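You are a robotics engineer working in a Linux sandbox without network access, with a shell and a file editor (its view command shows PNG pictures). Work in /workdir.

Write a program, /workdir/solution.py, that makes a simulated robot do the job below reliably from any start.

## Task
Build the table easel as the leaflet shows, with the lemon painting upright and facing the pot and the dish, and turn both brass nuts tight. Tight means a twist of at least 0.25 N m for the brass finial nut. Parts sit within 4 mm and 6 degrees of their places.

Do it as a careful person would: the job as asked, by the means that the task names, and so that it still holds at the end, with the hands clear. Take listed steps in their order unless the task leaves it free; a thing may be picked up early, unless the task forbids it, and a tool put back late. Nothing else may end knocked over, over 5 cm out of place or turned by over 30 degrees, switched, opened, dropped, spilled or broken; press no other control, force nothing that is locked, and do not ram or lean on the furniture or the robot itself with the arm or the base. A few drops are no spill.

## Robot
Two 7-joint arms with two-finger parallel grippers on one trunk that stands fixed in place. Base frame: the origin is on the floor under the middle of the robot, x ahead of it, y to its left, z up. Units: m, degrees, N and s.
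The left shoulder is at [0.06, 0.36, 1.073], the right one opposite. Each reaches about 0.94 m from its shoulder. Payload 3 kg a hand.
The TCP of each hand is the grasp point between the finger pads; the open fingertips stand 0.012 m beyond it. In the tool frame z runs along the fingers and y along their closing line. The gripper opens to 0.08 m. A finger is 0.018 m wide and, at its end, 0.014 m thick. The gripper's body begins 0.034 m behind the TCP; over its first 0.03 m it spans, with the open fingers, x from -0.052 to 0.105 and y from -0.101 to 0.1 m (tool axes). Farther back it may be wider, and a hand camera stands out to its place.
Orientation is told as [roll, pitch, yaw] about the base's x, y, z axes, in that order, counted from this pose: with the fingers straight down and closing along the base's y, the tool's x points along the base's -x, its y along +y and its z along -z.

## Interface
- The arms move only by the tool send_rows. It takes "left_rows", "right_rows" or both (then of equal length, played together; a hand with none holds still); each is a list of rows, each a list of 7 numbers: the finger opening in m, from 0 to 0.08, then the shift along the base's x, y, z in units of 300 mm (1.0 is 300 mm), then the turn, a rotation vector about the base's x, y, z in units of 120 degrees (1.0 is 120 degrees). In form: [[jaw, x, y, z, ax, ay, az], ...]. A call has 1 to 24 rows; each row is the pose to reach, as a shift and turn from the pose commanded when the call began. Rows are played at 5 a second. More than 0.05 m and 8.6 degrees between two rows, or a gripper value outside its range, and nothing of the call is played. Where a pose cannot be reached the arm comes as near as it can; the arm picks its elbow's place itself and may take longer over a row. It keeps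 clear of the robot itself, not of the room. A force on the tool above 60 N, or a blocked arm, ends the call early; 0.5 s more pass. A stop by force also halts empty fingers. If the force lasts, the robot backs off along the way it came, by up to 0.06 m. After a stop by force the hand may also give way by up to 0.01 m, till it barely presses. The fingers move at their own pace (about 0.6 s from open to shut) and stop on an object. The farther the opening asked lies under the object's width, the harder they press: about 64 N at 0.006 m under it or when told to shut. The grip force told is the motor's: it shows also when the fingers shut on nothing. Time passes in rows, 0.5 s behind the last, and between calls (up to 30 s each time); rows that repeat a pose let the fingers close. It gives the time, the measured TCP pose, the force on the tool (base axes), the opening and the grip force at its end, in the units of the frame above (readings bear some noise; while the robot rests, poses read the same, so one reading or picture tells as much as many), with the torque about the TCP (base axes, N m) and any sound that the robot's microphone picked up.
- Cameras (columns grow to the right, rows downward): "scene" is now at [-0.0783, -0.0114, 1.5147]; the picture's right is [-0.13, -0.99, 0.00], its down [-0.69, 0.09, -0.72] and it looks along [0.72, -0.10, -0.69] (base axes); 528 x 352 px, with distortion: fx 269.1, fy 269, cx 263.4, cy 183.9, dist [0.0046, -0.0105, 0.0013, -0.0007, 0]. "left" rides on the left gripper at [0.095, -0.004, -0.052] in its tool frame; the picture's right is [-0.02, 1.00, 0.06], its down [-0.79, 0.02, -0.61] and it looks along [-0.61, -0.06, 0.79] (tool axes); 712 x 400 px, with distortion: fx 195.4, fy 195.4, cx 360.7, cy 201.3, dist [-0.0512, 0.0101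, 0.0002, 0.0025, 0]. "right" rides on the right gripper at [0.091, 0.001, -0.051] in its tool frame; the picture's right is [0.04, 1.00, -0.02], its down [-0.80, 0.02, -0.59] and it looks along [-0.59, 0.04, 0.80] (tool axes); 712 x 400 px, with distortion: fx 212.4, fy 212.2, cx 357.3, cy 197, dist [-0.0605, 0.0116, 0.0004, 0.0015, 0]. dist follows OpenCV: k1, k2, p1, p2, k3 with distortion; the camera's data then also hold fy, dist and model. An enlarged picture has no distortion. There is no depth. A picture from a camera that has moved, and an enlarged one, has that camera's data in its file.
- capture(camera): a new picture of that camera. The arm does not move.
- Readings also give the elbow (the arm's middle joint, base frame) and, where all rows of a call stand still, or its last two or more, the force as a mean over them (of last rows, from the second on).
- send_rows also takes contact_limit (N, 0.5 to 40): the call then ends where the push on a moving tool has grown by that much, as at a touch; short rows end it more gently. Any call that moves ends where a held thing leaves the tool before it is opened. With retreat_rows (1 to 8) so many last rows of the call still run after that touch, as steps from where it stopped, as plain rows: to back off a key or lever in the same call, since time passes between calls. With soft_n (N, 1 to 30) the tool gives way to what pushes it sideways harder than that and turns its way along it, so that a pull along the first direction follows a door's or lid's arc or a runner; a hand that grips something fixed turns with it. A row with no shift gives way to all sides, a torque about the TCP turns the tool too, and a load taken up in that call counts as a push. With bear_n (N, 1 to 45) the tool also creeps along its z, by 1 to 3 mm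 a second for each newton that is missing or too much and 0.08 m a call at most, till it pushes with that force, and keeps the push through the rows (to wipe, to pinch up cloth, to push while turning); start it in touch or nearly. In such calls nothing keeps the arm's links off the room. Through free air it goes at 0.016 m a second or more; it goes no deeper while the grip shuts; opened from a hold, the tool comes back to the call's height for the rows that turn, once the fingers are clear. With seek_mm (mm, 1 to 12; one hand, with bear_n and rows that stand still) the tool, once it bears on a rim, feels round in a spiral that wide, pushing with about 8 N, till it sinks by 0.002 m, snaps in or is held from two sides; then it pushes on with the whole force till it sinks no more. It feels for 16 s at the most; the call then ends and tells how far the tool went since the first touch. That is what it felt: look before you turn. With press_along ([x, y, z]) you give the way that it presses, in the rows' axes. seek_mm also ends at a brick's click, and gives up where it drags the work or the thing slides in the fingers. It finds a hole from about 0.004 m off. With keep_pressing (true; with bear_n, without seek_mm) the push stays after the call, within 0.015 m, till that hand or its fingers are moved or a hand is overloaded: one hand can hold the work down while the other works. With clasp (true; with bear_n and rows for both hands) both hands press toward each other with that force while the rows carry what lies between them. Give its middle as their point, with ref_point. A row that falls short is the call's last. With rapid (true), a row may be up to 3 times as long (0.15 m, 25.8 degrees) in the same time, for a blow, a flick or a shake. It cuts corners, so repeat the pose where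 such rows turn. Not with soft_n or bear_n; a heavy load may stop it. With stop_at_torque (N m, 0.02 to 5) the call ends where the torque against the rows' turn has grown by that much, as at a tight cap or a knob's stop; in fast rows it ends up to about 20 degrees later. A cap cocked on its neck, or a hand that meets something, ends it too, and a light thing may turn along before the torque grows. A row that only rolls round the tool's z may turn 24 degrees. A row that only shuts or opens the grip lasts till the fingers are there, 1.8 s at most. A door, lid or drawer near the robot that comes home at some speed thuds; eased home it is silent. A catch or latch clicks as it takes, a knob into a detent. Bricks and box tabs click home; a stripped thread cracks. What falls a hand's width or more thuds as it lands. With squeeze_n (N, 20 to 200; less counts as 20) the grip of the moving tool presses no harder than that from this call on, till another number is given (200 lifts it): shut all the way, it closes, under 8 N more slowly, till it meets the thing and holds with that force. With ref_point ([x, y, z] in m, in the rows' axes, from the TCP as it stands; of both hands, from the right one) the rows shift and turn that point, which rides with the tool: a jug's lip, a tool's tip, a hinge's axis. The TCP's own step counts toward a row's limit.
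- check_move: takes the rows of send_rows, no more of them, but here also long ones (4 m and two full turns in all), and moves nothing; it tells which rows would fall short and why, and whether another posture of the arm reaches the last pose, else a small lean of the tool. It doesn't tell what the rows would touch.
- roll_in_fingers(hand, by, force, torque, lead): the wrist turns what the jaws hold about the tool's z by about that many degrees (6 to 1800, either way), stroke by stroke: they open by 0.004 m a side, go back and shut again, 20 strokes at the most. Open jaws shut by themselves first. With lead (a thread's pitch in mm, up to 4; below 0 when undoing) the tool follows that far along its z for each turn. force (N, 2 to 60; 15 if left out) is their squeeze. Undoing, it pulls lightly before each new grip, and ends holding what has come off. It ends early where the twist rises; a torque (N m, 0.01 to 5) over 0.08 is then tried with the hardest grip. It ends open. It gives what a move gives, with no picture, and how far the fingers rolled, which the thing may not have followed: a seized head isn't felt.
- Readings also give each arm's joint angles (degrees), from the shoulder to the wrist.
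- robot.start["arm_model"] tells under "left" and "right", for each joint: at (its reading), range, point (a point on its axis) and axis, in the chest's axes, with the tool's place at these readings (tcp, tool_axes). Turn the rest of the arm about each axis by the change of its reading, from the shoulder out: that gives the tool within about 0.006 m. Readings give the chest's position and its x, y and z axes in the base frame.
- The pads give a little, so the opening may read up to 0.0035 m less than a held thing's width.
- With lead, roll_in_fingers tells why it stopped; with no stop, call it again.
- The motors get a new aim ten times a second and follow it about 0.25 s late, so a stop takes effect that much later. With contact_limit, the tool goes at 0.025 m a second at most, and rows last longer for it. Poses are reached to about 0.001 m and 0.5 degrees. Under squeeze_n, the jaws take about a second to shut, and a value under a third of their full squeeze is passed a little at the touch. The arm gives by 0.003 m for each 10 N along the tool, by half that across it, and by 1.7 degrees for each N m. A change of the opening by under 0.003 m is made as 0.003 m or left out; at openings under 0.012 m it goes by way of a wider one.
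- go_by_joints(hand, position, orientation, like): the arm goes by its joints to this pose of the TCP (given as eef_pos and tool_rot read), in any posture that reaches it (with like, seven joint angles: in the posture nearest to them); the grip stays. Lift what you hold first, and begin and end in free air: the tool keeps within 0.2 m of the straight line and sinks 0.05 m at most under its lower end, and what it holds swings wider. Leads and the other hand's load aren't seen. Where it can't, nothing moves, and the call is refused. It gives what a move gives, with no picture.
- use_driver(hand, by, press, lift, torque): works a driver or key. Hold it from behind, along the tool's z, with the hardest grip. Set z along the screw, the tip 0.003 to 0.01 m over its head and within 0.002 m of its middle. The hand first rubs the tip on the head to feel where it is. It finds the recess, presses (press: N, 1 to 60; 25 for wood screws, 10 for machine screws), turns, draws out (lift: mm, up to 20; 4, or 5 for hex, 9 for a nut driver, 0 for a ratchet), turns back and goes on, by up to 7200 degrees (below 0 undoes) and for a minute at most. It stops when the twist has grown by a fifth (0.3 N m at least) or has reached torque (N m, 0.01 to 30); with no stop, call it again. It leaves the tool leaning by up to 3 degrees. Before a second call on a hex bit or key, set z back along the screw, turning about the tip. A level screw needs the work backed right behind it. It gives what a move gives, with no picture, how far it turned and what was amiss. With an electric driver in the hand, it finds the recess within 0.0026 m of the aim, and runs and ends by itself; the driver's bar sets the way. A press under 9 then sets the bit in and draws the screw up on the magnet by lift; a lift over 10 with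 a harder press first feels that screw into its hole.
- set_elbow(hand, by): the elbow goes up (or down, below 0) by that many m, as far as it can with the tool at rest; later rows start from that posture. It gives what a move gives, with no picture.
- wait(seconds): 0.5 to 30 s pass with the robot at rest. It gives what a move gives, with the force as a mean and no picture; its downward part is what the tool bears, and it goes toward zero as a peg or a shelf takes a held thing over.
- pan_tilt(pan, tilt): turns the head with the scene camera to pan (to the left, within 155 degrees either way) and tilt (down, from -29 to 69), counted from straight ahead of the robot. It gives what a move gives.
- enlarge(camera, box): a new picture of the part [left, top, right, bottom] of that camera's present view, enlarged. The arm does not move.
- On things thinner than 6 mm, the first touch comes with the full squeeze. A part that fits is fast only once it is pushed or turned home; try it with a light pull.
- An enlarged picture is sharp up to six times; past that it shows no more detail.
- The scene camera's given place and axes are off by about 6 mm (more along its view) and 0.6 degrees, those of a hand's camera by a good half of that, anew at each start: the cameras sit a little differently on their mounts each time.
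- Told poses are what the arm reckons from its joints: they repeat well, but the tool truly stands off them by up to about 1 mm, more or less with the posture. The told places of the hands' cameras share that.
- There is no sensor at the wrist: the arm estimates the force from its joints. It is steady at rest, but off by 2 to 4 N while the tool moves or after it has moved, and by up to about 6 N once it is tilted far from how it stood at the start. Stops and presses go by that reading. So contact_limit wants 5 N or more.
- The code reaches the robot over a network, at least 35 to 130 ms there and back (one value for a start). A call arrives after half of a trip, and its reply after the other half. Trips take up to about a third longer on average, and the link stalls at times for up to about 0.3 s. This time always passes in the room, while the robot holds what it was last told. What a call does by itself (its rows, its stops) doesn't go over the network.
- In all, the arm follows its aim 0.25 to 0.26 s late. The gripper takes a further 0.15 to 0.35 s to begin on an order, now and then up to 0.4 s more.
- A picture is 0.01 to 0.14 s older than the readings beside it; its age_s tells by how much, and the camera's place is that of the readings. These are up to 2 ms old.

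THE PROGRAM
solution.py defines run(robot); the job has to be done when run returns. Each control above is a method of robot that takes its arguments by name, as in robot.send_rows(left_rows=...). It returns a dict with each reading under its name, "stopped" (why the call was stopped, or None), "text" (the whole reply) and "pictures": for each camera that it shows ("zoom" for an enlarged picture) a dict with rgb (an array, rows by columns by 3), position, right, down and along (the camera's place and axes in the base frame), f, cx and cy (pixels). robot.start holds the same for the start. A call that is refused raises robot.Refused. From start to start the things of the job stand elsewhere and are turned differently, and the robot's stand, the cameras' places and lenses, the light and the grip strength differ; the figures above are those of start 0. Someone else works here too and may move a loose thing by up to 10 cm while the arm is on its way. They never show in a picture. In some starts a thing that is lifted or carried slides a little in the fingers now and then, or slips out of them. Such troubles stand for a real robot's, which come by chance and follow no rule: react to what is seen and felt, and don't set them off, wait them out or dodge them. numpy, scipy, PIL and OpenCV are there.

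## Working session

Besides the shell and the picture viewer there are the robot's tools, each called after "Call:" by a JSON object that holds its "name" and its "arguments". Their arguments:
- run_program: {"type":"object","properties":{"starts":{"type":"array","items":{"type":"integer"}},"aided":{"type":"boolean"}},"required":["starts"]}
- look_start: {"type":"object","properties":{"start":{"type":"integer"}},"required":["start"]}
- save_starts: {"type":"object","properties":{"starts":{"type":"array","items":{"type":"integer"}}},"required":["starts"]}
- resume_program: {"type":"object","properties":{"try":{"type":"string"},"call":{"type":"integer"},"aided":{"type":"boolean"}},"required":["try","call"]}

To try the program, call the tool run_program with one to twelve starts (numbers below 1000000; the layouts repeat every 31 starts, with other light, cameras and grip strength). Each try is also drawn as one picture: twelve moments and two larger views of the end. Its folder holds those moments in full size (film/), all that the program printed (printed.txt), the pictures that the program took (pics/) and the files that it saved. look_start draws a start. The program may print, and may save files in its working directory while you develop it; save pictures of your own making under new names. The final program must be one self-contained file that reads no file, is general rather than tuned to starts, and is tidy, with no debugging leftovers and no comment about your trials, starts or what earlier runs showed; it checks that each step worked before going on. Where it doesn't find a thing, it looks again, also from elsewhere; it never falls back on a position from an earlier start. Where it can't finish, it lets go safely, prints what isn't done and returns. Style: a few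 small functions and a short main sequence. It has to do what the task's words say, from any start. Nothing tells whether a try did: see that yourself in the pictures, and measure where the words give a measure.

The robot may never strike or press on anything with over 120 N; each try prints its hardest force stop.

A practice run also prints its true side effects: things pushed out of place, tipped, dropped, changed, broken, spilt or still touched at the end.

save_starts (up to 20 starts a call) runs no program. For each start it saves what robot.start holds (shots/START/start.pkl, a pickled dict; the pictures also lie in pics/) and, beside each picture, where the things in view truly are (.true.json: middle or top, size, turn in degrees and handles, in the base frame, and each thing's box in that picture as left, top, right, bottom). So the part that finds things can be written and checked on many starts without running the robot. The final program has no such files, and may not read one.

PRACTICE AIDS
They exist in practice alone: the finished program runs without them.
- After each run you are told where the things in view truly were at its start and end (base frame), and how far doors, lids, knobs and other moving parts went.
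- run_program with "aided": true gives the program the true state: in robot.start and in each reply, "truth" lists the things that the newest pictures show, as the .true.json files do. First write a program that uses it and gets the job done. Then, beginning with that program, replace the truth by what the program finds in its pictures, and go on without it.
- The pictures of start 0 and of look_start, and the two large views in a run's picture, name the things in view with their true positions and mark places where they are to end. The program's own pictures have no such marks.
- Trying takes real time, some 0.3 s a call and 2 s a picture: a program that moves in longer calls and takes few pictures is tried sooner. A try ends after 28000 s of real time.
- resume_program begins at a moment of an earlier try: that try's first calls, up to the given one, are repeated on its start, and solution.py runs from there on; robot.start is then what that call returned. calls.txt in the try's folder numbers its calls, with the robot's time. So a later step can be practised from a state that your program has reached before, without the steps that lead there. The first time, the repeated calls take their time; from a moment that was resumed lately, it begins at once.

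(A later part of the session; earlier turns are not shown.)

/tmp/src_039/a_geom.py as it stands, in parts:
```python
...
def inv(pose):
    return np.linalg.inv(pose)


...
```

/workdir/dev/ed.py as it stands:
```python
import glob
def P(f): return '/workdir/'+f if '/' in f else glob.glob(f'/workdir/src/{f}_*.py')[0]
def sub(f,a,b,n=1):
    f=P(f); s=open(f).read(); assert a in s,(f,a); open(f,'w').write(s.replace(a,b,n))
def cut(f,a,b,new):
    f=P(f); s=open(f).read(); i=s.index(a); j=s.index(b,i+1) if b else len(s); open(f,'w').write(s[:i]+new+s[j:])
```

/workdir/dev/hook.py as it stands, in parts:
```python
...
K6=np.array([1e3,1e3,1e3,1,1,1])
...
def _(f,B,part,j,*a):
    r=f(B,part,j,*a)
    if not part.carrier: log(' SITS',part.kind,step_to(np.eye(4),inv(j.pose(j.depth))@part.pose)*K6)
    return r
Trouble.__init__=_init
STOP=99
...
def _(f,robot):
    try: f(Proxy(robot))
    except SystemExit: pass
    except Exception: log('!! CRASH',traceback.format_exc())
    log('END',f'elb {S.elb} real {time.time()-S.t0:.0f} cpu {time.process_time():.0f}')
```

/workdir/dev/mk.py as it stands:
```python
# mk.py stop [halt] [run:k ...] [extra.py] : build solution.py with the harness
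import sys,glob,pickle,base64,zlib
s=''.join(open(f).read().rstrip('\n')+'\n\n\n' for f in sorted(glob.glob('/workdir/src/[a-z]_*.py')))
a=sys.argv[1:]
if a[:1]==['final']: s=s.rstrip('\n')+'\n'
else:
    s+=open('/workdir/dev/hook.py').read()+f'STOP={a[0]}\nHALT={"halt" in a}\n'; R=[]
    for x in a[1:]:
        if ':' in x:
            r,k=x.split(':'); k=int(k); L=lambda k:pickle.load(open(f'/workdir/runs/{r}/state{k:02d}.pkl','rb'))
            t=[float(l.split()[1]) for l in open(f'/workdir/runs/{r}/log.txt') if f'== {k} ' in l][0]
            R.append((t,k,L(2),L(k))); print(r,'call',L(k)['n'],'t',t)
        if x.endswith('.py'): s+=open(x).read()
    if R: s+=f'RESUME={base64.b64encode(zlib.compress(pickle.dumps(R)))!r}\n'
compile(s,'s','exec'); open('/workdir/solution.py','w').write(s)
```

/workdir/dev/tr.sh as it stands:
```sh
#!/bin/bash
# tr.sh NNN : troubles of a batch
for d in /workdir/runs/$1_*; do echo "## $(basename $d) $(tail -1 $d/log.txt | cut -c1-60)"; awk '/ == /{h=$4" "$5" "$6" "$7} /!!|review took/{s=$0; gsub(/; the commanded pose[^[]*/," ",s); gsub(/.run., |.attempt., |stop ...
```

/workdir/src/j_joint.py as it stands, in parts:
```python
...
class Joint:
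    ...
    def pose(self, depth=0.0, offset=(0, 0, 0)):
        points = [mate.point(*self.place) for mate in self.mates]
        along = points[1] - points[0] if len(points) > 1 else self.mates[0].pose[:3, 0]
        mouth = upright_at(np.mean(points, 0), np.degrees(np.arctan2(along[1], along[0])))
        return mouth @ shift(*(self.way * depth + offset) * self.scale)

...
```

Call:
{"name": "run_program", "arguments": {"starts": [125,126,128,129,132,133,134,135], "aided": true}}

```text
start 125: the program crashed; ended at 220 s after 164 calls; force stops 0; side effects: the hand isn't clear of easel post; picture: runs/041_start125/film.png
truly, at the start (base frame, m): easel base middle [0.741, 0.011, 0.752], turned -101.0 degrees; easel upright middle [0.803, -0.167, 0.849], turned 107.0 degrees; easel brace middle [0.75, -0.183, 0.782], turned -73.0 degrees; ledge peg middle [0.63, -0.239, 0.743], turned 161.0 degrees; easel upright middle [0.819, -0.219, 0.849], turned 107.0 degrees; easel brace middle [0.765, -0.235, 0.782], turned -73.0 degrees; ledge peg middle [0.583, -0.199, 0.743], turned -75.0 degrees; easel ledge middle [0.803, 0.219, 0.747], turned 170.0 degrees; lemon painting middle [0.605, 0.224, 0.785], turned 94.0 degrees; dark clamp bar middle [0.796, 0.145, 0.746], turned 163.0 degrees; easel head rail middle [0.764, 0.339, 0.745], turned -4.0 degrees; blue water pot middle [0.687, -0.327, 0.758], turned -9.0 degrees; white paint dish middle [0.887, -0.286, 0.748], turned 3.0 degrees; brass finial nut middle [0.599, -0.078, 0.745], turned -107.0 degrees; brass finial nut middle [0.69, -0.377, 0.745], turned -88.0 degrees; slotted block middle [0.605, 0.224, 0.749], turned -86.0 degrees
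truly, at the end (base frame, m): easel base middle [0.621, -0.055, 0.752], turned -142.0 degrees; easel upright middle [0.693, -0.03, 0.849], turned 37.0 degrees; easel brace middle [0.749, -0.183, 0.782], turned -73.0 degrees; ledge peg middle [0.63, -0.239, 0.743], turned 161.0 degrees; easel upright middle [0.819, -0.219, 0.849], turned 107.0 degrees; easel brace middle [0.765, -0.235, 0.782], turned -73.0 degrees; ledge peg middle [0.56, -0.38, 0.743], turned -90.0 degrees; easel ledge middle [0.803, 0.219, 0.747], turned 170.0 degrees; lemon painting middle [0.605, 0.224, 0.785], turned 94.0 degrees; dark clamp bar middle [0.796, 0.145, 0.746], turned 163.0 degrees; easel head rail middle [0.764, 0.339, 0.745], turned -4.0 degrees; blue water pot middle [0.687, -0.327, 0.758], turned -9.0 degrees; white paint dish middle [0.887, -0.286, 0.748], turned 3.0 degrees; brass finial nut middle [0.561, -0.279, 0.745], turned -105.0 degrees; slotted block middle [0.605, 0.224, 0.749], turned -86.0 degrees; parts block middle [0.78, -0.202, 0.753], turned -73.0 degrees
Traceback (most recent call last):
  File "solution.py", line 1784, in <lambda>
    g=lambda *a,**k:w(f,*a,**k); g.__name__=name
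                    ~^^^^^^^^^^
  File "solution.py", line 1857, in _
    try: f(Proxy(robot))
         ~^^^^^^^^^^^^^^
  File "solution.py", line 1730, in run
    attempt(bench, fit, *step)
    ~~~~~~~^^^^^^^^^^^^^^^^^^^
  File "solution.py", line 1784, in <lambda>
    g=lambda *a,**k:w(f,*a,**k); g.__name__=name
                    ~^^^^^^^^^^
  File "solution.py", line 1842, in _
    r=f(B,step,*a)
  File "solution.py", line 1716, in attempt
    return step(bench, *details)
  File "solution.py", line 1671, in fit
    if not (shows_up(bench, part, joint) and -2.5 < joint.depth_of(part) - joint.depth < 5):
            ~~~~~~~~^^^^^^^^^^^^^^^^^^^^
  File "solution.py", line 1650, in shows_up
    return (max(agreement(part, [view], bench.things) for view in views) > SEEN
                                                                  ^^^^^
TypeError: 'NoneType' object is not iterable

start 126: the program crashed; ended at 193 s after 149 calls; force stops 0; side effects: none; picture: runs/041_start126/film.png
truly, at the start (base frame, m): easel base middle [0.701, 0.014, 0.745], turned -89.0 degrees; easel upright middle [0.892, -0.192, 0.839], turned 78.0 degrees; easel brace middle [0.839, -0.18, 0.775], turned -102.0 degrees; ledge peg middle [0.736, -0.352, 0.737], turned -38.0 degrees; easel upright middle [0.881, -0.243, 0.839], turned 78.0 degrees; easel brace middle [0.828, -0.231, 0.775], turned 77.0 degrees; ledge peg middle [0.669, -0.127, 0.737], turned 172.0 degrees; easel ledge middle [0.798, 0.253, 0.74], turned -7.0 degrees; lemon painting middle [0.592, 0.24, 0.778], turned 79.0 degrees; dark clamp bar middle [0.77, 0.156, 0.74], turned -8.0 degrees; easel head rail middle [0.745, 0.35, 0.739], turned -19.0 degrees; blue water pot middle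 [0.646, -0.292, 0.752], turned 15.0 degrees; white paint dish middle [0.723, -0.234, 0.741], turned -41.0 degrees; brass finial nut middle [0.563, -0.194, 0.739], turned -99.0 degrees; brass finial nut middle [0.653, -0.209, 0.739], turned -114.0 degrees; slotted block middle [0.592, 0.24, 0.742], turned -101.0 degrees
truly, at the end (base frame, m): easel base middle [0.62, -0.054, 0.745], turned -144.0 degrees; easel upright middle [0.892, -0.192, 0.839], turned 78.0 degrees; easel brace middle [0.839, -0.18, 0.775], turned -102.0 degrees; ledge peg middle [0.736, -0.352, 0.737], turned -38.0 degrees; easel upright middle [0.691, -0.032, 0.839], turned -144.0 degrees; easel brace middle [0.828, -0.231, 0.775], turned 77.0 degrees; ledge peg middle [0.559, -0.341, 0.737], turned 120.0 degrees; easel ledge middle [0.798, 0.253, 0.74], turned -7.0 degrees; lemon painting middle [0.592, 0.24, 0.778], turned 79.0 degrees; dark clamp bar middle [0.77, 0.156, 0.74], turned -8.0 degrees; easel head rail middle [0.745, 0.35, 0.739], turned -19.0 degrees; blue water pot middle [0.646, -0.292, 0.752], turned 15.0 degrees; white paint dish middle [0.723, -0.234, 0.741], turned -41.0 degrees; brass finial nut middle [0.563, -0.194, 0.739], turned -99.0 degrees; brass finial nut middle [0.653, -0.209, 0.739], turned -114.0 degrees; slotted block middle [0.592, 0.24, 0.742], turned -101.0 degrees
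Traceback (most recent call last):
  File "solution.py", line 1784, in <lambda>
    g=lambda *a,**k:w(f,*a,**k); g.__name__=name
                    ~^^^^^^^^^^
  File "solution.py", line 1857, in _
    try: f(Proxy(robot))
         ~^^^^^^^^^^^^^^
  File "solution.py", line 1730, in run
    attempt(bench, fit, *step)
    ~~~~~~~^^^^^^^^^^^^^^^^^^^
  File "solution.py", line 1784, in <lambda>
    g=lambda *a,**k:w(f,*a,**k); g.__name__=name
                    ~^^^^^^^^^^
  File "solution.py", line 1842, in _
    r=f(B,step,*a)
  File "solution.py", line 1716, in attempt
    return step(bench, *details)
  File "solution.py", line 1671, in fit
    if not (shows_up(bench, part, joint) and -2.5 < joint.depth_of(part) - joint.depth < 5):
            ~~~~~~~~^^^^^^^^^^^^^^^^^^^^
  File "solution.py", line 1650, in shows_up
    return (max(agreement(part, [view], bench.things) for view in views) > SEEN
                                                                  ^^^^^
TypeError: 'NoneType' object is not iterable

start 128: the program crashed; ended at 233 s after 166 calls; force stops 0; side effects: the hand isn't clear of easel post; easel base hangs over the edge; picture: runs/041_start128/film.png
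truly, at the start (base frame, m): easel base middle [0.773, -0.005, 0.753], turned -79.0 degrees; easel upright middle [0.774, -0.187, 0.85], turned 76.0 degrees; easel brace middle [0.719, -0.174, 0.783], turned -104.0 degrees; ledge peg middle [0.593, -0.322, 0.744], turned -153.0 degrees; easel upright middle [0.761, -0.24, 0.85], turned 76.0 degrees; easel brace middle [0.707, -0.226, 0.783], turned -104.0 degrees; ledge peg middle [0.569, -0.142, 0.744], turned -45.0 degrees; easel ledge middle [0.775, 0.137, 0.748], turned 9.0 degrees; lemon painting middle [0.631, 0.186, 0.786], turned 99.0 degrees; dark clamp bar middle [0.777, 0.218, 0.747], turned -9.0 degrees; easel head rail middle [0.74, 0.288, 0.746], turned -22.0 degrees; blue water pot middle [0.72, -0.366, 0.759], turned 29.0 degrees; white paint dish middle [0.675, -0.302, 0.749], turned -27.0 degrees; brass finial nut middle [0.628, -0.07, 0.746], turned -88.0 degrees; brass finial nut middle [0.829, -0.307, 0.746], turned -109.0 degrees; slotted block middle [0.631, 0.186, 0.75], turned -81.0 degrees
truly, at the end (base frame, m): easel base middle [0.606, -0.039, 0.753], turned -143.0 degrees; easel upright middle [0.774, -0.187, 0.85], turned 76.0 degrees; easel brace middle [0.719, -0.174, 0.783], turned -104.0 degrees; ledge peg middle [0.593, -0.322, 0.744], turned -153.0 degrees; easel upright middle [0.678, -0.015, 0.85], turned 37.0 degrees; easel brace middle [0.707, -0.226, 0.783], turned -104.0 degrees; ledge peg middle [0.562, -0.421, 0.744], turned -90.0 degrees; easel ledge middle [0.775, 0.137, 0.748], turned 9.0 degrees; lemon painting middle [0.631, 0.186, 0.786], turned 99.0 degrees; dark clamp bar middle [0.777, 0.218, 0.747], turned -9.0 degrees; easel head rail middle [0.74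, 0.288, 0.746], turned -22.0 degrees; blue water pot middle [0.72, -0.366, 0.759], turned 29.0 degrees; white paint dish middle [0.675, -0.302, 0.749], turned -27.0 degrees; brass finial nut middle [0.561, -0.24, 0.746], turned -115.0 degrees; brass finial nut middle [0.829, -0.307, 0.746], turned -109.0 degrees; slotted block middle [0.631, 0.186, 0.75], turned -81.0 degrees
Traceback (most recent call last):
  File "solution.py", line 1784, in <lambda>
    g=lambda *a,**k:w(f,*a,**k); g.__name__=name
                    ~^^^^^^^^^^
  File "solution.py", line 1857, in _
    try: f(Proxy(robot))
         ~^^^^^^^^^^^^^^
  File "solution.py", line 1730, in run
    attempt(bench, fit, *step)
    ~~~~~~~^^^^^^^^^^^^^^^^^^^
  File "solution.py", line 1784, in <lambda>
    g=lambda *a,**k:w(f,*a,**k); g.__name__=name
                    ~^^^^^^^^^^
  File "solution.py", line 1842, in _
    r=f(B,step,*a)
  File "solution.py", line 1716, in attempt
    return step(bench, *details)
  File "solution.py", line 1671, in fit
    if not (shows_up(bench, part, joint) and -2.5 < joint.depth_of(part) - joint.depth < 5):
            ~~~~~~~~^^^^^^^^^^^^^^^^^^^^
  File "solution.py", line 1650, in shows_up
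    return (max(agreement(part, [view], bench.things) for view in views) > SEEN
                                                                  ^^^^^
TypeError: 'NoneType' object is not iterable

start 129: the program crashed; ended at 199 s after 149 calls; force stops 0; side effects: the hand isn't clear of easel post; easel base hangs over the edge; picture: runs/041_start129/film.png
truly, at the start (base frame, m): easel base middle [0.675, 0.11, 0.75], turned -76.0 degrees; easel upright middle [0.777, -0.045, 0.846], turned 78.0 degrees; easel brace middle [0.722, -0.034, 0.781], turned -102.0 degrees; ledge peg middle [0.608, -0.041, 0.742], turned -111.0 degrees; easel upright middle [0.766, -0.098, 0.846], turned 78.0 degrees; easel brace middle [0.712, -0.087, 0.781], turned -102.0 degrees; ledge peg middle [0.646, -0.149, 0.742], turned 179.0 degrees; easel ledge middle [0.744, 0.367, 0.746], turned 9.0 degrees; lemon painting middle [0.576, 0.35, 0.784], turned 124.0 degrees; dark clamp bar middle [0.75, 0.278, 0.745], turned 12.0 degrees; easel head rail middle [0.751, 0.424, 0.744], turned 4.0 degrees; blue water pot middle [0.754, -0.166, 0.757], turned -7.0 degrees; white paint dish middle [0.752, -0.267, 0.747], turned 7.0 degrees; brass finial nut middle [0.612, -0.111, 0.744], turned -80.0 degrees; brass finial nut middle [0.684, -0.268, 0.744], turned -87.0 degrees; slotted block middle [0.576, 0.35, 0.748], turned -56.0 degrees
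truly, at the end (base frame, m): easel base middle [0.594, 0.052, 0.75], turned -147.0 degrees; easel upright middle [0.776, -0.045, 0.846], turned 78.0 degrees; easel brace middle [0.722, -0.034, 0.781], turned -102.0 degrees; ledge peg middle [0.602, -0.237, 0.742], turned -30.0 degrees; easel upright middle [0.666, 0.072, 0.846], turned 33.0 degrees; easel brace middle [0.712, -0.087, 0.781], turned -102.0 degrees; ledge peg middle [0.646, -0.149, 0.742], turned 179.0 degrees; easel ledge middle [0.744, 0.367, 0.746], turned 9.0 degrees; lemon painting middle [0.576, 0.35, 0.784], turned 124.0 degrees; dark clamp bar middle [0.75, 0.278, 0.745], turned 12.0 degrees; easel head rail middle [0.751, 0.424, 0.744], turned 4.0 degrees; blue water pot middle [0.754, -0.166, 0.757], turned -7.0 degrees; white paint dish middle [0.752, -0.267, 0.747], turned 7.0 degrees; brass finial nut middle [0.612, -0.111, 0.744], turned -80.0 degrees; brass finial nut middle [0.684, -0.268, 0.744], turned -87.0 degrees; slotted block middle [0.576, 0.35, 0.748], turned -56.0 degrees
Traceback (most recent call last):
  File "solution.py", line 1784, in <lambda>
    g=lambda *a,**k:w(f,*a,**k); g.__name__=name
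                    ~^^^^^^^^^^
  File "solution.py", line 1857, in _
    try: f(Proxy(robot))
         ~^^^^^^^^^^^^^^
  File "solution.py", line 1730, in run
    attempt(bench, fit, *step)
    ~~~~~~~^^^^^^^^^^^^^^^^^^^
  File "solution.py", line 1784, in <lambda>
    g=lambda *a,**k:w(f,*a,**k); g.__name__=name
                    ~^^^^^^^^^^
  File "solution.py", line 1842, in _
    r=f(B,step,*a)
  File "solution.py", line 1716, in attempt
    return step(bench, *details)
  File "solution.py", line 1671, in fit
    if not (shows_up(bench, part, joint) and -2.5 < joint.depth_of(part) - joint.depth < 5):
            ~~~~~~~~^^^^^^^^^^^^^^^^^^^^
  File "solution.py", line 1650, in shows_up
    return (max(agreement(part, [view], bench.things) for view in views) > SEEN
                                                                  ^^^^^
TypeError: 'NoneType' object is not iterable

start 132: the program crashed; ended at 229 s after 194 calls; force stops 0; side effects: the hand isn't clear of easel post; picture: runs/041_start132/film.png
truly, at the start (base frame, m): easel base middle [0.744, -0.038, 0.759], turned -88.0 degrees; easel upright middle [0.75, -0.23, 0.859], turned 68.0 degrees; easel brace middle [0.697, -0.208, 0.79], turned -112.0 degrees; ledge peg middle [0.596, -0.292, 0.75], turned 33.0 degrees; easel upright middle [0.729, -0.281, 0.859], turned -21.0 degrees; easel brace middle [0.676, -0.259, 0.79], turned -112.0 degrees; ledge peg middle [0.566, -0.228, 0.75], turned -74.0 degrees; easel ledge middle [0.772, 0.132, 0.754], turned -9.0 degrees; lemon painting middle [0.618, 0.243, 0.793], turned 118.0 degrees; dark clamp bar middle [0.828, 0.204, 0.753], turned -7.0 degrees; easel head rail middle [0.837, 0.295, 0.752], turned -7.0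 degrees; blue water pot middle [0.648, -0.351, 0.766], turned -1.0 degrees; white paint dish middle [0.882, -0.363, 0.755], turned 11.0 degrees; brass finial nut middle [0.549, -0.311, 0.752], turned -60.0 degrees; brass finial nut middle [0.558, -0.157, 0.752], turned -98.0 degrees; slotted block middle [0.618, 0.243, 0.756], turned -62.0 degrees
truly, at the end (base frame, m): easel base middle [0.622, -0.054, 0.759], turned -144.0 degrees; easel upright middle [0.75, -0.23, 0.859], turned 67.0 degrees; easel brace middle [0.697, -0.207, 0.79], turned -113.0 degrees; ledge peg middle [0.596, -0.292, 0.75], turned 33.0 degrees; easel upright middle [0.697, -0.03, 0.859], turned 36.0 degrees; easel brace middle [0.675, -0.259, 0.79], turned -113.0 degrees; ledge peg middle [0.566, -0.228, 0.75], turned -74.0 degrees; easel ledge middle [0.772, 0.132, 0.754], turned -9.0 degrees; lemon painting middle [0.618, 0.243, 0.793], turned 118.0 degrees; dark clamp bar middle [0.828, 0.204, 0.753], turned -7.0 degrees; easel head rail middle [0.837, 0.295, 0.752], turned -7.0 degrees; blue water pot middle [0.648, -0.351, 0.766], turned -1.0 degrees; white paint dish middle [0.882, -0.363, 0.755], turned 11.0 degrees; brass finial nut middle [0.549, -0.311, 0.752], turned -60.0 degrees; brass finial nut middle [0.521, -0.38, 0.752], turned -145.0 degrees; slotted block middle [0.618, 0.243, 0.756], turned -62.0 degrees
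Traceback (most recent call last):
  File "solution.py", line 1784, in <lambda>
    g=lambda *a,**k:w(f,*a,**k); g.__name__=name
                    ~^^^^^^^^^^
  File "solution.py", line 1857, in _
    try: f(Proxy(robot))
         ~^^^^^^^^^^^^^^
  File "solution.py", line 1730, in run
    attempt(bench, fit, *step)
    ~~~~~~~^^^^^^^^^^^^^^^^^^^
  File "solution.py", line 1784, in <lambda>
    g=lambda *a,**k:w(f,*a,**k); g.__name__=name
                    ~^^^^^^^^^^
  File "solution.py", line 1842, in _
    r=f(B,step,*a)
  File "solution.py", line 1716, in attempt
    return step(bench, *details)
  File "solution.py", line 1671, in fit
    if not (shows_up(bench, part, joint) and -2.5 < joint.depth_of(part) - joint.depth < 5):
            ~~~~~~~~^^^^^^^^^^^^^^^^^^^^
  File "solution.py", line 1650, in shows_up
    return (max(agreement(part, [view], bench.things) for view in views) > SEEN
                                                                  ^^^^^
TypeError: 'NoneType' object is not iterable

start 133: the program crashed; ended at 190 s after 142 calls; force stops 0; side effects: the hand isn't clear of easel post; picture: runs/041_start133/film.png
truly, at the start (base frame, m): easel base middle [0.745, -0.046, 0.749], turned -71.0 degrees; easel upright middle [0.813, -0.227, 0.848], turned 77.0 degrees; easel brace middle [0.758, -0.213, 0.781], turned -103.0 degrees; ledge peg middle [0.663, -0.271, 0.741], turned -21.0 degrees; easel upright middle [0.8, -0.28, 0.848], turned 77.0 degrees; easel brace middle [0.745, -0.267, 0.781], turned -103.0 degrees; ledge peg middle [0.578, -0.224, 0.741], turned -92.0 degrees; easel ledge middle [0.783, 0.125, 0.744], turned 2.0 degrees; lemon painting middle [0.593, 0.234, 0.783], turned 97.0 degrees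; dark clamp bar middle [0.752, 0.236, 0.744], turned 4.0 degrees; easel head rail middle [0.759, 0.346, 0.743], turned -11.0 degrees; blue water pot middle [0.683, -0.356, 0.756], turned -1.0 degrees; white paint dish middle [0.901, -0.307, 0.745], turned -11.0 degrees; brass finial nut middle [0.601, -0.271, 0.743], turned -137.0 degrees; brass finial nut middle [0.565, -0.112, 0.743], turned -47.0 degrees; slotted block middle [0.593, 0.234, 0.746], turned -83.0 degrees
truly, at the end (base frame, m): easel base middle [0.621, -0.055, 0.749], turned -143.0 degrees; easel upright middle [0.813, -0.227, 0.848], turned 76.0 degrees; easel brace middle [0.758, -0.213, 0.781], turned -104.0 degrees; ledge peg middle [0.663, -0.271, 0.741], turned -21.0 degrees; easel upright middle [0.694, -0.03, 0.848], turned 37.0 degrees; easel brace middle [0.745, -0.267, 0.781], turned -103.0 degrees; ledge peg middle [0.578, -0.224, 0.741], turned -92.0 degrees; easel ledge middle [0.783, 0.125, 0.744], turned 2.0 degrees; lemon painting middle [0.593, 0.234, 0.783], turned 97.0 degrees; dark clamp bar middle [0.752, 0.236, 0.744], turned 4.0 degrees; easel head rail middle [0.759, 0.346, 0.743], turned -11.0 degrees; blue water pot middle [0.683, -0.356, 0.756], turned -1.0 degrees; white paint dish middle [0.901, -0.307, 0.745], turned -11.0 degrees; brass finial nut middle [0.601, -0.271, 0.743], turned -137.0 degrees; brass finial nut middle [0.542, -0.32, 0.743], turned -48.0 degrees; slotted block middle [0.593, 0.234, 0.746], turned -83.0 degrees
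Traceback (most recent call last):
  File "solution.py", line 1784, in <lambda>
    g=lambda *a,**k:w(f,*a,**k); g.__name__=name
                    ~^^^^^^^^^^
  File "solution.py", line 1857, in _
    try: f(Proxy(robot))
         ~^^^^^^^^^^^^^^
  File "solution.py", line 1730, in run
    attempt(bench, fit, *step)
    ~~~~~~~^^^^^^^^^^^^^^^^^^^
  File "solution.py", line 1784, in <lambda>
    g=lambda *a,**k:w(f,*a,**k); g.__name__=name
                    ~^^^^^^^^^^
  File "solution.py", line 1842, in _
    r=f(B,step,*a)
  File "solution.py", line 1716, in attempt
    return step(bench, *details)
  File "solution.py", line 1671, in fit
    if not (shows_up(bench, part, joint) and -2.5 < joint.depth_of(part) - joint.depth < 5):
            ~~~~~~~~^^^^^^^^^^^^^^^^^^^^
  File "solution.py", line 1650, in shows_up
    return (max(agreement(part, [view], bench.things) for view in views) > SEEN
                                                                  ^^^^^
TypeError: 'NoneType' object is not iterable

start 134: the program crashed; ended at 346 s after 273 calls; force stops 0; side effects: none; picture: runs/041_start134/film.png
truly, at the start (base frame, m): easel base middle [0.707, -0.015, 0.744], turned -82.0 degrees; easel upright middle [0.961, -0.168, 0.839], turned 71.0 degrees; easel brace middle [0.91, -0.15, 0.774], turned -109.0 degrees; ledge peg middle [0.652, -0.174, 0.736], turned -99.0 degrees; easel upright middle [0.944, -0.217, 0.839], turned 71.0 degrees; easel brace middle [0.893, -0.2, 0.774], turned -109.0 degrees; ledge peg middle [0.583, -0.195, 0.736], turned -102.0 degrees; easel ledge middle [0.779, 0.232, 0.74], turned 4.0 degrees; lemon painting middle [0.616, 0.239, 0.777], turned 122.0 degrees; dark clamp bar middle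 [0.784, 0.163, 0.739], turned 7.0 degrees; easel head rail middle [0.805, 0.331, 0.738], turned -29.0 degrees; blue water pot middle [0.808, -0.187, 0.751], turned -4.0 degrees; white paint dish middle [0.573, -0.265, 0.741], turned -44.0 degrees; brass finial nut middle [0.573, -0.123, 0.738], turned -87.0 degrees; brass finial nut middle [0.718, -0.279, 0.738], turned -78.0 degrees; slotted block middle [0.616, 0.239, 0.741], turned -58.0 degrees
truly, at the end (base frame, m): 
Traceback (most recent call last):
  File "solution.py", line 1784, in <lambda>
    g=lambda *a,**k:w(f,*a,**k); g.__name__=name
                    ~^^^^^^^^^^
  File "solution.py", line 1857, in _
    try: f(Proxy(robot))
         ~^^^^^^^^^^^^^^
  File "solution.py", line 1730, in run
    attempt(bench, fit, *step)
    ~~~~~~~^^^^^^^^^^^^^^^^^^^
  File "solution.py", line 1784, in <lambda>
    g=lambda *a,**k:w(f,*a,**k); g.__name__=name
                    ~^^^^^^^^^^
  File "solution.py", line 1842, in _
    r=f(B,step,*a)
  File "solution.py", line 1716, in attempt
    return step(bench, *details)
  File "solution.py", line 1671, in fit
    if not (shows_up(bench, part, joint) and -2.5 < joint.depth_of(part) - joint.depth < 5):
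            ~~~~~~~~^^^^^^^^^^^^^^^^^^^^
  File "solution.py", line 1650, in shows_up
    return (max(agreement(part, [view], bench.things) for view in views) > SEEN
                                                                  ^^^^^
TypeError: 'NoneType' object is not iterable

start 135: the program crashed; ended at 241 s after 192 calls; force stops 0; side effects: the hand isn't clear of easel post; picture: runs/041_start135/film.png
truly, at the start (base frame, m): easel base middle [0.724, -0.038, 0.762], turned -87.0 degrees; easel upright middle [0.872, -0.25, 0.86], turned 165.0 degrees; easel brace middle [0.817, -0.238, 0.793], turned -102.0 degrees; ledge peg middle [0.701, -0.192, 0.753], turned -17.0 degrees; easel upright middle [0.861, -0.303, 0.86], turned 78.0 degrees; easel brace middle [0.806, -0.291, 0.793], turned -102.0 degrees; ledge peg middle [0.574, -0.285, 0.753], turned 164.0 degrees; easel ledge middle [0.772, 0.184, 0.757], turned -5.0 degrees; lemon painting middle [0.609, 0.229, 0.796], turned 100.0 degrees; dark clamp bar middle [0.804, 0.115, 0.757], turned 8.0 degrees; easel head rail middle [0.81, 0.289, 0.756], turned -23.0 degrees; blue water pot middle [0.716, -0.415, 0.769], turned 9.0 degrees; white paint dish middle [0.698, -0.289, 0.758], turned 5.0 degrees; brass finial nut middle [0.599, -0.368, 0.756], turned -110.0 degrees; brass finial nut middle [0.582, -0.179, 0.756], turned -123.0 degrees; slotted block middle [0.609, 0.229, 0.759], turned -80.0 degrees
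truly, at the end (base frame, m): easel base middle [0.621, -0.054, 0.762], turned -143.0 degrees; easel upright middle [0.872, -0.25, 0.86], turned 165.0 degrees; easel brace middle [0.817, -0.238, 0.793], turned -102.0 degrees; ledge peg middle [0.541, -0.418, 0.753], turned 0.0 degrees; easel upright middle [0.693, -0.029, 0.86], turned -143.0 degrees; easel brace middle [0.806, -0.291, 0.793], turned -102.0 degrees; ledge peg middle [0.574, -0.285, 0.753], turned 164.0 degrees; easel ledge middle [0.772, 0.184, 0.757], turned -5.0 degrees; lemon painting middle [0.609, 0.229, 0.796], turned 100.0 degrees; dark clamp bar middle [0.804, 0.115, 0.757], turned 8.0 degrees; easel head rail middle [0.81, 0.289, 0.756], turned -23.0 degrees; blue water pot middle [0.716, -0.415, 0.769], turned 9.0 degrees; white paint dish middle [0.698, -0.289, 0.758], turned 5.0 degrees; brass finial nut middle [0.599, -0.368, 0.756], turned -110.0 degrees; brass finial nut middle [0.624, -0.258, 0.756], turned -128.0 degrees; slotted block middle [0.609, 0.229, 0.759], turned -80.0 degrees
Traceback (most recent call last):
  File "solution.py", line 1784, in <lambda>
    g=lambda *a,**k:w(f,*a,**k); g.__name__=name
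                    ~^^^^^^^^^^
  File "solution.py", line 1857, in _
    try: f(Proxy(robot))
         ~^^^^^^^^^^^^^^
  File "solution.py", line 1730, in run
    attempt(bench, fit, *step)
    ~~~~~~~^^^^^^^^^^^^^^^^^^^
  File "solution.py", line 1784, in <lambda>
    g=lambda *a,**k:w(f,*a,**k); g.__name__=name
                    ~^^^^^^^^^^
  File "solution.py", line 1842, in _
    r=f(B,step,*a)
  File "solution.py", line 1716, in attempt
    return step(bench, *details)
  File "solution.py", line 1671, in fit
    if not (shows_up(bench, part, joint) and -2.5 < joint.depth_of(part) - joint.depth < 5):
            ~~~~~~~~^^^^^^^^^^^^^^^^^^^^
  File "solution.py", line 1650, in shows_up
    return (max(agreement(part, [view], bench.things) for view in views) > SEEN
                                                                  ^^^^^
TypeError: 'NoneType' object is not iterable
```

```bash
cd /workdir; dev/tr.sh 041; python dev/st.py 041
```

```text
## 041_start125 
[3 fit upright -1] 164 220 !! CRASH Traceback (most recent call last):
## 041_start126 
[3 fit upright -1] 149 193 !! CRASH Traceback (most recent call last):
## 041_start128 
[3 fit upright -1] 166 232 !! CRASH Traceback (most recent call last):
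## 041_start129 
[3 fit upright -1] 149 199 !! CRASH Traceback (most recent call last):
## 041_start132 
[2 slide_base real 88] 62 75 !! the nut is not where it should be [put_aside, lift, take, measure]
   96 104 review took 10 new [(nut, array([536.4, -89.3, 745.8]), 0)] missing []
[3 fit upright -1] 194 229 !! CRASH Traceback (most recent call last):
## 041_start133 
[3 fit upright -1] 142 190 !! CRASH Traceback (most recent call last):
## 041_start134 
[2 slide_base real 93] 66 86 !! the nut slipped in the fingers [set_down, travel, swing, note]
   102 117 review took 10 new [(nut, array([ 556.8, -233.2, 731.5]), 0)] missing []
[3 fit upright -1] 201 248 review took 10 new [(peg, array([ 657.1, -360.3, 737.2]), 0)] missing []
   273 346 !! CRASH Traceback (most recent call last):
## 041_start135 
[2 slide_base real 83] 60 73 !! the nut is not where it should be [put_aside, lift, take, measure]
   94 103 review took 10 new [(nut, array([ 624.5, -257.8, 750. ]), 0)] missing []
[3 fit upright -1] 192 240 !! CRASH Traceback (most recent call last):
uprig [ 0.1 -0.1  1. ] max [0.5 0.4 1.7 0.1 0.2 1.2] a [ 93  98  99 100] got [19.9 20.4 20.8] n 11111111
pick err t125r:0.5 t128r:1.1 t132r:0.4 t133r:0.4 t134r:1.1
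```

```bash
cd /workdir/dev; python - <<'E'
from ed import *
sub('dev/hook.py',"    f(B,part,j,*a)\n","    r=f(B,part,j,*a)\n")
sub('dev/hook.py',"inv(j.pose(j.depth))@part.pose)*K6)\n","inv(j.pose(j.depth))@part.pose)*K6)\n    return r\n")
sub('dev/hook.py',"traceback.format_exc()); raise","traceback.format_exc())")
E
python mk.py 99
```

```text
(no output)
```

Call:
{"name": "run_program", "arguments": {"starts": [125,126,129,134], "aided": true}}

```text
start 125: the program ran to its end; ended at 1941 s after 1203 calls; force stops 0; side effects: none; picture: runs/042_start125/film.png
truly, at the start (base frame, m): easel base middle [0.741, 0.011, 0.752], turned -101.0 degrees; easel upright middle [0.803, -0.167, 0.849], turned 107.0 degrees; easel brace middle [0.75, -0.183, 0.782], turned -73.0 degrees; ledge peg middle [0.63, -0.239, 0.743], turned 161.0 degrees; easel upright middle [0.819, -0.219, 0.849], turned 107.0 degrees; easel brace middle [0.765, -0.235, 0.782], turned -73.0 degrees; ledge peg middle [0.583, -0.199, 0.743], turned -75.0 degrees; easel ledge middle [0.803, 0.219, 0.747], turned 170.0 degrees; lemon painting middle [0.605, 0.224, 0.785], turned 94.0 degrees; dark clamp bar middle [0.796, 0.145, 0.746], turned 163.0 degrees; easel head rail middle [0.764, 0.339, 0.745], turned -4.0 degrees; blue water pot middle [0.687, -0.327, 0.758], turned -9.0 degrees; white paint dish middle [0.887, -0.286, 0.748], turned 3.0 degrees; brass finial nut middle [0.599, -0.078, 0.745], turned -107.0 degrees; brass finial nut middle [0.69, -0.377, 0.745], turned -88.0 degrees; slotted block middle [0.605, 0.224, 0.749], turned -86.0 degrees
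truly, at the end (base frame, m): easel base middle [0.741, 0.009, 0.752], turned -102.0 degrees; easel upright middle [0.779, 0.075, 0.849], turned 77.0 degrees; easel brace middle [0.813, 0.068, 0.778], turned -102.0 degrees; ledge peg middle [0.745, -0.065, 0.814], turned -104.0 degrees; easel upright middle [0.75, -0.066, 0.849], turned -103.0 degrees; easel brace middle [0.784, -0.073, 0.778], turned -102.0 degrees; ledge peg middle [0.774, 0.076, 0.814], turned -103.0 degrees; easel ledge middle [0.765, 0.004, 0.825], turned 78.0 degrees; lemon painting middle [0.765, 0.004, 0.865], turned -102.0 degrees; dark clamp bar middle [0.765, 0.004, 0.91], turned -102.0 degrees; easel head rail middle [0.765, 0.005, 0.939], turned -101.0 degrees; blue water pot middle [0.691, 0.053, 0.777], turned -43.0 degrees; white paint dish middle [0.68, -0.008, 0.767], turned 21.0 degrees; brass finial nut middle [0.779, 0.075, 0.951], turned -111.0 degrees; brass finial nut middle [0.75, -0.066, 0.951], turned -113.0 degrees; slotted block middle [0.605, 0.224, 0.749], turned -86.0 degrees

start 126: the program ran to its end; ended at 1904 s after 1169 calls; force stops 0; side effects: none; picture: runs/042_start126/film.png
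truly, at the start (base frame, m): easel base middle [0.701, 0.014, 0.745], turned -89.0 degrees; easel upright middle [0.892, -0.192, 0.839], turned 78.0 degrees; easel brace middle [0.839, -0.18, 0.775], turned -102.0 degrees; ledge peg middle [0.736, -0.352, 0.737], turned -38.0 degrees; easel upright middle [0.881, -0.243, 0.839], turned 78.0 degrees; easel brace middle [0.828, -0.231, 0.775], turned 77.0 degrees; ledge peg middle [0.669, -0.127, 0.737], turned 172.0 degrees; easel ledge middle [0.798, 0.253, 0.74], turned -7.0 degrees; lemon painting middle [0.592, 0.24, 0.778], turned 79.0 degrees; dark clamp bar middle [0.77, 0.156, 0.74], turned -8.0 degrees; easel head rail middle [0.745, 0.35, 0.739], turned -19.0 degrees; blue water pot middle [0.646, -0.292, 0.752], turned 15.0 degrees; white paint dish middle [0.723, -0.234, 0.741], turned -41.0 degrees; brass finial nut middle [0.563, -0.194, 0.739], turned -99.0 degrees; brass finial nut middle [0.653, -0.209, 0.739], turned -114.0 degrees; slotted block middle [0.592, 0.24, 0.742], turned -101.0 degrees
truly, at the end (base frame, m): easel base middle [0.7, 0.008, 0.745], turned -90.0 degrees; easel upright middle [0.723, -0.062, 0.839], turned -92.0 degrees; easel brace middle [0.757, -0.062, 0.771], turned -90.0 degrees; ledge peg middle [0.718, -0.062, 0.805], turned -92.0 degrees; easel upright middle [0.724, 0.078, 0.839], turned -92.0 degrees; easel brace middle [0.758, 0.078, 0.771], turned -90.0 degrees; ledge peg middle [0.719, 0.078, 0.805], turned -92.0 degrees; easel ledge middle [0.724, 0.008, 0.817], turned -90.0 degrees; lemon painting middle [0.724, 0.009, 0.855], turned -90.0 degrees; dark clamp bar middle [0.724, 0.008, 0.898], turned -90.0 degrees; easel head rail middle [0.724, 0.009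, 0.927], turned -90.0 degrees; blue water pot middle [0.645, 0.04, 0.77], turned -15.0 degrees; white paint dish middle [0.645, -0.019, 0.76], turned -68.0 degrees; brass finial nut middle [0.724, 0.078, 0.939], turned -41.0 degrees; brass finial nut middle [0.723, -0.062, 0.939], turned -106.0 degrees

start 129: the program ran to its end; ended at 2776 s after 2006 calls; force stops 0; side effects: none; picture: runs/042_start129/film.png
truly, at the start (base frame, m): easel base middle [0.675, 0.11, 0.75], turned -76.0 degrees; easel upright middle [0.777, -0.045, 0.846], turned 78.0 degrees; easel brace middle [0.722, -0.034, 0.781], turned -102.0 degrees; ledge peg middle [0.608, -0.041, 0.742], turned -111.0 degrees; easel upright middle [0.766, -0.098, 0.846], turned 78.0 degrees; easel brace middle [0.712, -0.087, 0.781], turned -102.0 degrees; ledge peg middle [0.646, -0.149, 0.742], turned 179.0 degrees; easel ledge middle [0.744, 0.367, 0.746], turned 9.0 degrees; lemon painting middle [0.576, 0.35, 0.784], turned 124.0 degrees; dark clamp bar middle [0.75, 0.278, 0.745], turned 12.0 degrees; easel head rail middle [0.751, 0.424, 0.744], turned 4.0 degrees; blue water pot middle [0.754, -0.166, 0.757], turned -7.0 degrees; white paint dish middle [0.752, -0.267, 0.747], turned 7.0 degrees; brass finial nut middle [0.612, -0.111, 0.744], turned -80.0 degrees; brass finial nut middle [0.684, -0.268, 0.744], turned -87.0 degrees; slotted block middle [0.576, 0.35, 0.748], turned -56.0 degrees
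truly, at the end (base frame, m): easel base middle [0.676, 0.107, 0.75], turned -77.0 degrees; easel upright middle [0.715, 0.043, 0.846], turned 101.0 degrees; easel brace middle [0.749, 0.051, 0.777], turned -77.0 degrees; ledge peg middle [0.677, 0.181, 0.812], turned -78.0 degrees; easel upright middle [0.682, 0.182, 0.846], turned 102.0 degrees; easel brace middle [0.716, 0.19, 0.777], turned -77.0 degrees; ledge peg middle [0.71, 0.042, 0.812], turned -79.0 degrees; easel ledge middle [0.699, 0.113, 0.823], turned -77.0 degrees; lemon painting middle [0.699, 0.113, 0.862], turned -77.0 degrees; dark clamp bar middle [0.699, 0.113, 0.907], turned -77.0 degrees; easel head rail middle [0.699, 0.113, 0.935], turned -77.0 degrees; blue water pot middle [0.613, 0.126, 0.776], turned -34.0 degrees; white paint dish middle [0.627, 0.067, 0.766], turned -8.0 degrees; brass finial nut middle [0.682, 0.182, 0.948], turned -145.0 degrees; brass finial nut middle [0.715, 0.043, 0.948], turned -141.0 degrees; slotted block middle [0.576, 0.35, 0.748], turned -56.0 degrees

start 134: the program ran to its end; ended at 1089 s after 797 calls; force stops 0; side effects: none; picture: runs/042_start134/film.png
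truly, at the start (base frame, m): easel base middle [0.707, -0.015, 0.744], turned -82.0 degrees; easel upright middle [0.961, -0.168, 0.839], turned 71.0 degrees; easel brace middle [0.91, -0.15, 0.774], turned -109.0 degrees; ledge peg middle [0.652, -0.174, 0.736], turned -99.0 degrees; easel upright middle [0.944, -0.217, 0.839], turned 71.0 degrees; easel brace middle [0.893, -0.2, 0.774], turned -109.0 degrees; ledge peg middle [0.583, -0.195, 0.736], turned -102.0 degrees; easel ledge middle [0.779, 0.232, 0.74], turned 4.0 degrees; lemon painting middle [0.616, 0.239, 0.777], turned 122.0 degrees; dark clamp bar middle [0.784, 0.163, 0.739], turned 7.0 degrees; easel head rail middle [0.805, 0.331, 0.738], turned -29.0 degrees; blue water pot middle [0.808, -0.187, 0.751], turned -4.0 degrees; white paint dish middle [0.573, -0.265, 0.741], turned -44.0 degrees; brass finial nut middle [0.573, -0.123, 0.738], turned -87.0 degrees; brass finial nut middle [0.718, -0.279, 0.738], turned -78.0 degrees; slotted block middle [0.616, 0.239, 0.741], turned -58.0 degrees
truly, at the end (base frame, m): easel base middle [0.677, -0.029, 0.744], turned -103.0 degrees; easel upright middle [0.684, -0.103, 0.839], turned -103.0 degrees; easel brace middle [0.717, -0.11, 0.771], turned -103.0 degrees; ledge peg middle [0.662, -0.239, 0.736], turned -60.0 degrees; easel upright middle [0.715, 0.034, 0.839], turned 77.0 degrees; easel brace middle [0.748, 0.027, 0.771], turned -103.0 degrees; ledge peg middle [0.71, 0.036, 0.805], turned -103.0 degrees; easel ledge middle [0.779, 0.232, 0.74], turned 4.0 degrees; lemon painting middle [0.616, 0.239, 0.777], turned 122.0 degrees; dark clamp bar middle [0.784, 0.163, 0.739], turned 7.0 degrees; easel head rail middle [0.805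, 0.331, 0.738], turned -29.0 degrees; blue water pot middle [0.739, -0.18, 0.751], turned -2.0 degrees; white paint dish middle [0.573, -0.265, 0.741], turned -44.0 degrees; brass finial nut middle [0.562, -0.359, 0.738], turned -81.0 degrees; brass finial nut middle [0.718, -0.279, 0.738], turned -78.0 degrees
Stopped: the peg does not sit in its place. Not done: peg, peg, ledge, painting, clamp, rail, nut, nut, dish, pot
```

```bash
cd /workdir; dev/tr.sh 042; python dev/st.py 042; grep -h TIGHT runs/042*/log.txt | awk '{printf "%s:%s/%s/%s ", $1,$4,$5,$6}'
```

```text
## 042_start125 1203  1941 END elb 0.38 real 3162 cpu 83
[11 fit painting 0] 749 1032 !! the painting does not sit in its place [<module>, fit]
## 042_start126 1169  1904 END elb 0.3802 real 3563 cpu 79
[9 fit peg 1] 504 701 !! the peg is not where it should be [put_aside, lift, take, measure]
   538 729 review took 10 new [(peg, array([ 707.9, -400.6, 737.7]), 0)] missing []
## 042_start129 2006  2776 END elb 0.3927 real 5597 cpu 89
[8 fit peg -1] 454 612 !! left hand: there is no clear way [aim, hold_down, lend_hand, travel]
[14 fit nut -1]1068 1536 !! a nut does not get tight [fit, screw_tight]
[15 fit nut 1]1402 2065 !! a nut does not get tight [fit, screw_tight]
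  1556 2241 !! a nut does not get tight [fit, screw_tight]
  1710 2415 !! a nut does not get tight [fit, screw_tight]
## 042_start134  797  1089 END elb 0.3612 real 1215 cpu 60
[2 slide_base real 81] 170 223 review took 10 new [(peg, array([ 638.1, -342.6, 737.1]), 0)] missing []
[4 fit upright 1] 282 356 review took 10 new [(upright, array([ 927.9, -172.6, 736.8]), 0), (brace, array([ 861.8, -208.7, 761. ]), 0)] missing []
[8 fit peg -1] 632 847 !! the peg does not sit in its place [<module>, fit]
   681 920 !! the peg does not sit in its place [<module>, fit]
   730 993 !! the peg does not sit in its place [<module>, fit]
   779 1065 !! the peg does not sit in its place [<module>, fit]
uprig [ 0.1 -0.1  0.6] max [0.4 0.7 1.3 0.3 0.3 1. ] a [ 89  96  97 100] got [19.8 20.6 20.9] n 11111111
brace [0.2 0.2 0.1] max [0.5 0.5 0.3 0.3 0.5 1.8] a [92 93 94 96] got [7.1 9.3 9.5] n 11121111
peg   [ 0.   0.1 -0.1] max [ 1.7 12.6  1.2  2.   1.2  0.8] a [45 57 78 83] got [11.8 16.3 28.5] n 1111111
ledge [-0.3 -0.1  0.2] max [0.4 0.4 0.6 0.2 0.5 0.4] a [ 99  99 100] got [117.5 118.9 120. ] n 222
paint [-0.6  0.7 -0.6] max [2.2 2.1 1.1 1.2 0.9 0.3] a [ 97 100 100 100] got [10.1 10.2 10.7] n 111
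clamp [ 0.3  0.2 -0.5] max [0.3 0.2 1.3 0.3 0.2 0.3] a [ 97  98 100] got [29.9 30.2 30.9] n 111
rail  [-0.2 -0.1  1.1] max [0.6 0.5 1.3 0.2 0.2 0.2] a [ 97  98 100] got [21.9 22.2 22.7] n 111
nut   [ 0.2 -0.2  0.5] max [0.6 1.2 0.9 0.8 0.5 0.5] a [64 73 76 80] got [2.6 3.6 4.6] n 222222
dish  [-0.2 -0.2 -0.8] max [1.  0.2 0.8 0.2 0.1 0.7] a [92 94 97] got [3.6 6.1 6.2] n 111
pot   [-0.1 -0.4 -0.2] max [0.3 0.5 0.8 0.2 0.3 0.7] a [85 89 91] got [3.6 4.8 5.2] n 111
pick err t125r:0.6 t125l:0.5 t126r:0.6 t126l:0.3 t129r:0.4 t129l:0.2 t134r:0.8
977:0.58/14/-114.0 1061:0.57/14/-115.0 938:0.69/14/-56.0 1022:0.51/14/-120.0 992:0.25/104/-180.0 1030:0.16/104/177.0 1068:0.24/104/175.0 1147:0.16/104/172.0 1185:0.16/104/170.0 1223:0.27/104/168.0 1326:0.15/105/-158.0 1364:0.16/105/-160.0 1402:0.03/105/-162.0 1480:0.19/105/-171.0 1518:0.14/104/-174.0 1556:0.07/104/-176.0 1634:0.13/104/-178.0 1672:0.23/105/180.0 1710:0.09/104/178.0 1788:0.22/104/176.0 1826:0.31/104/175.0 1864:0.11/104/173.0 
```

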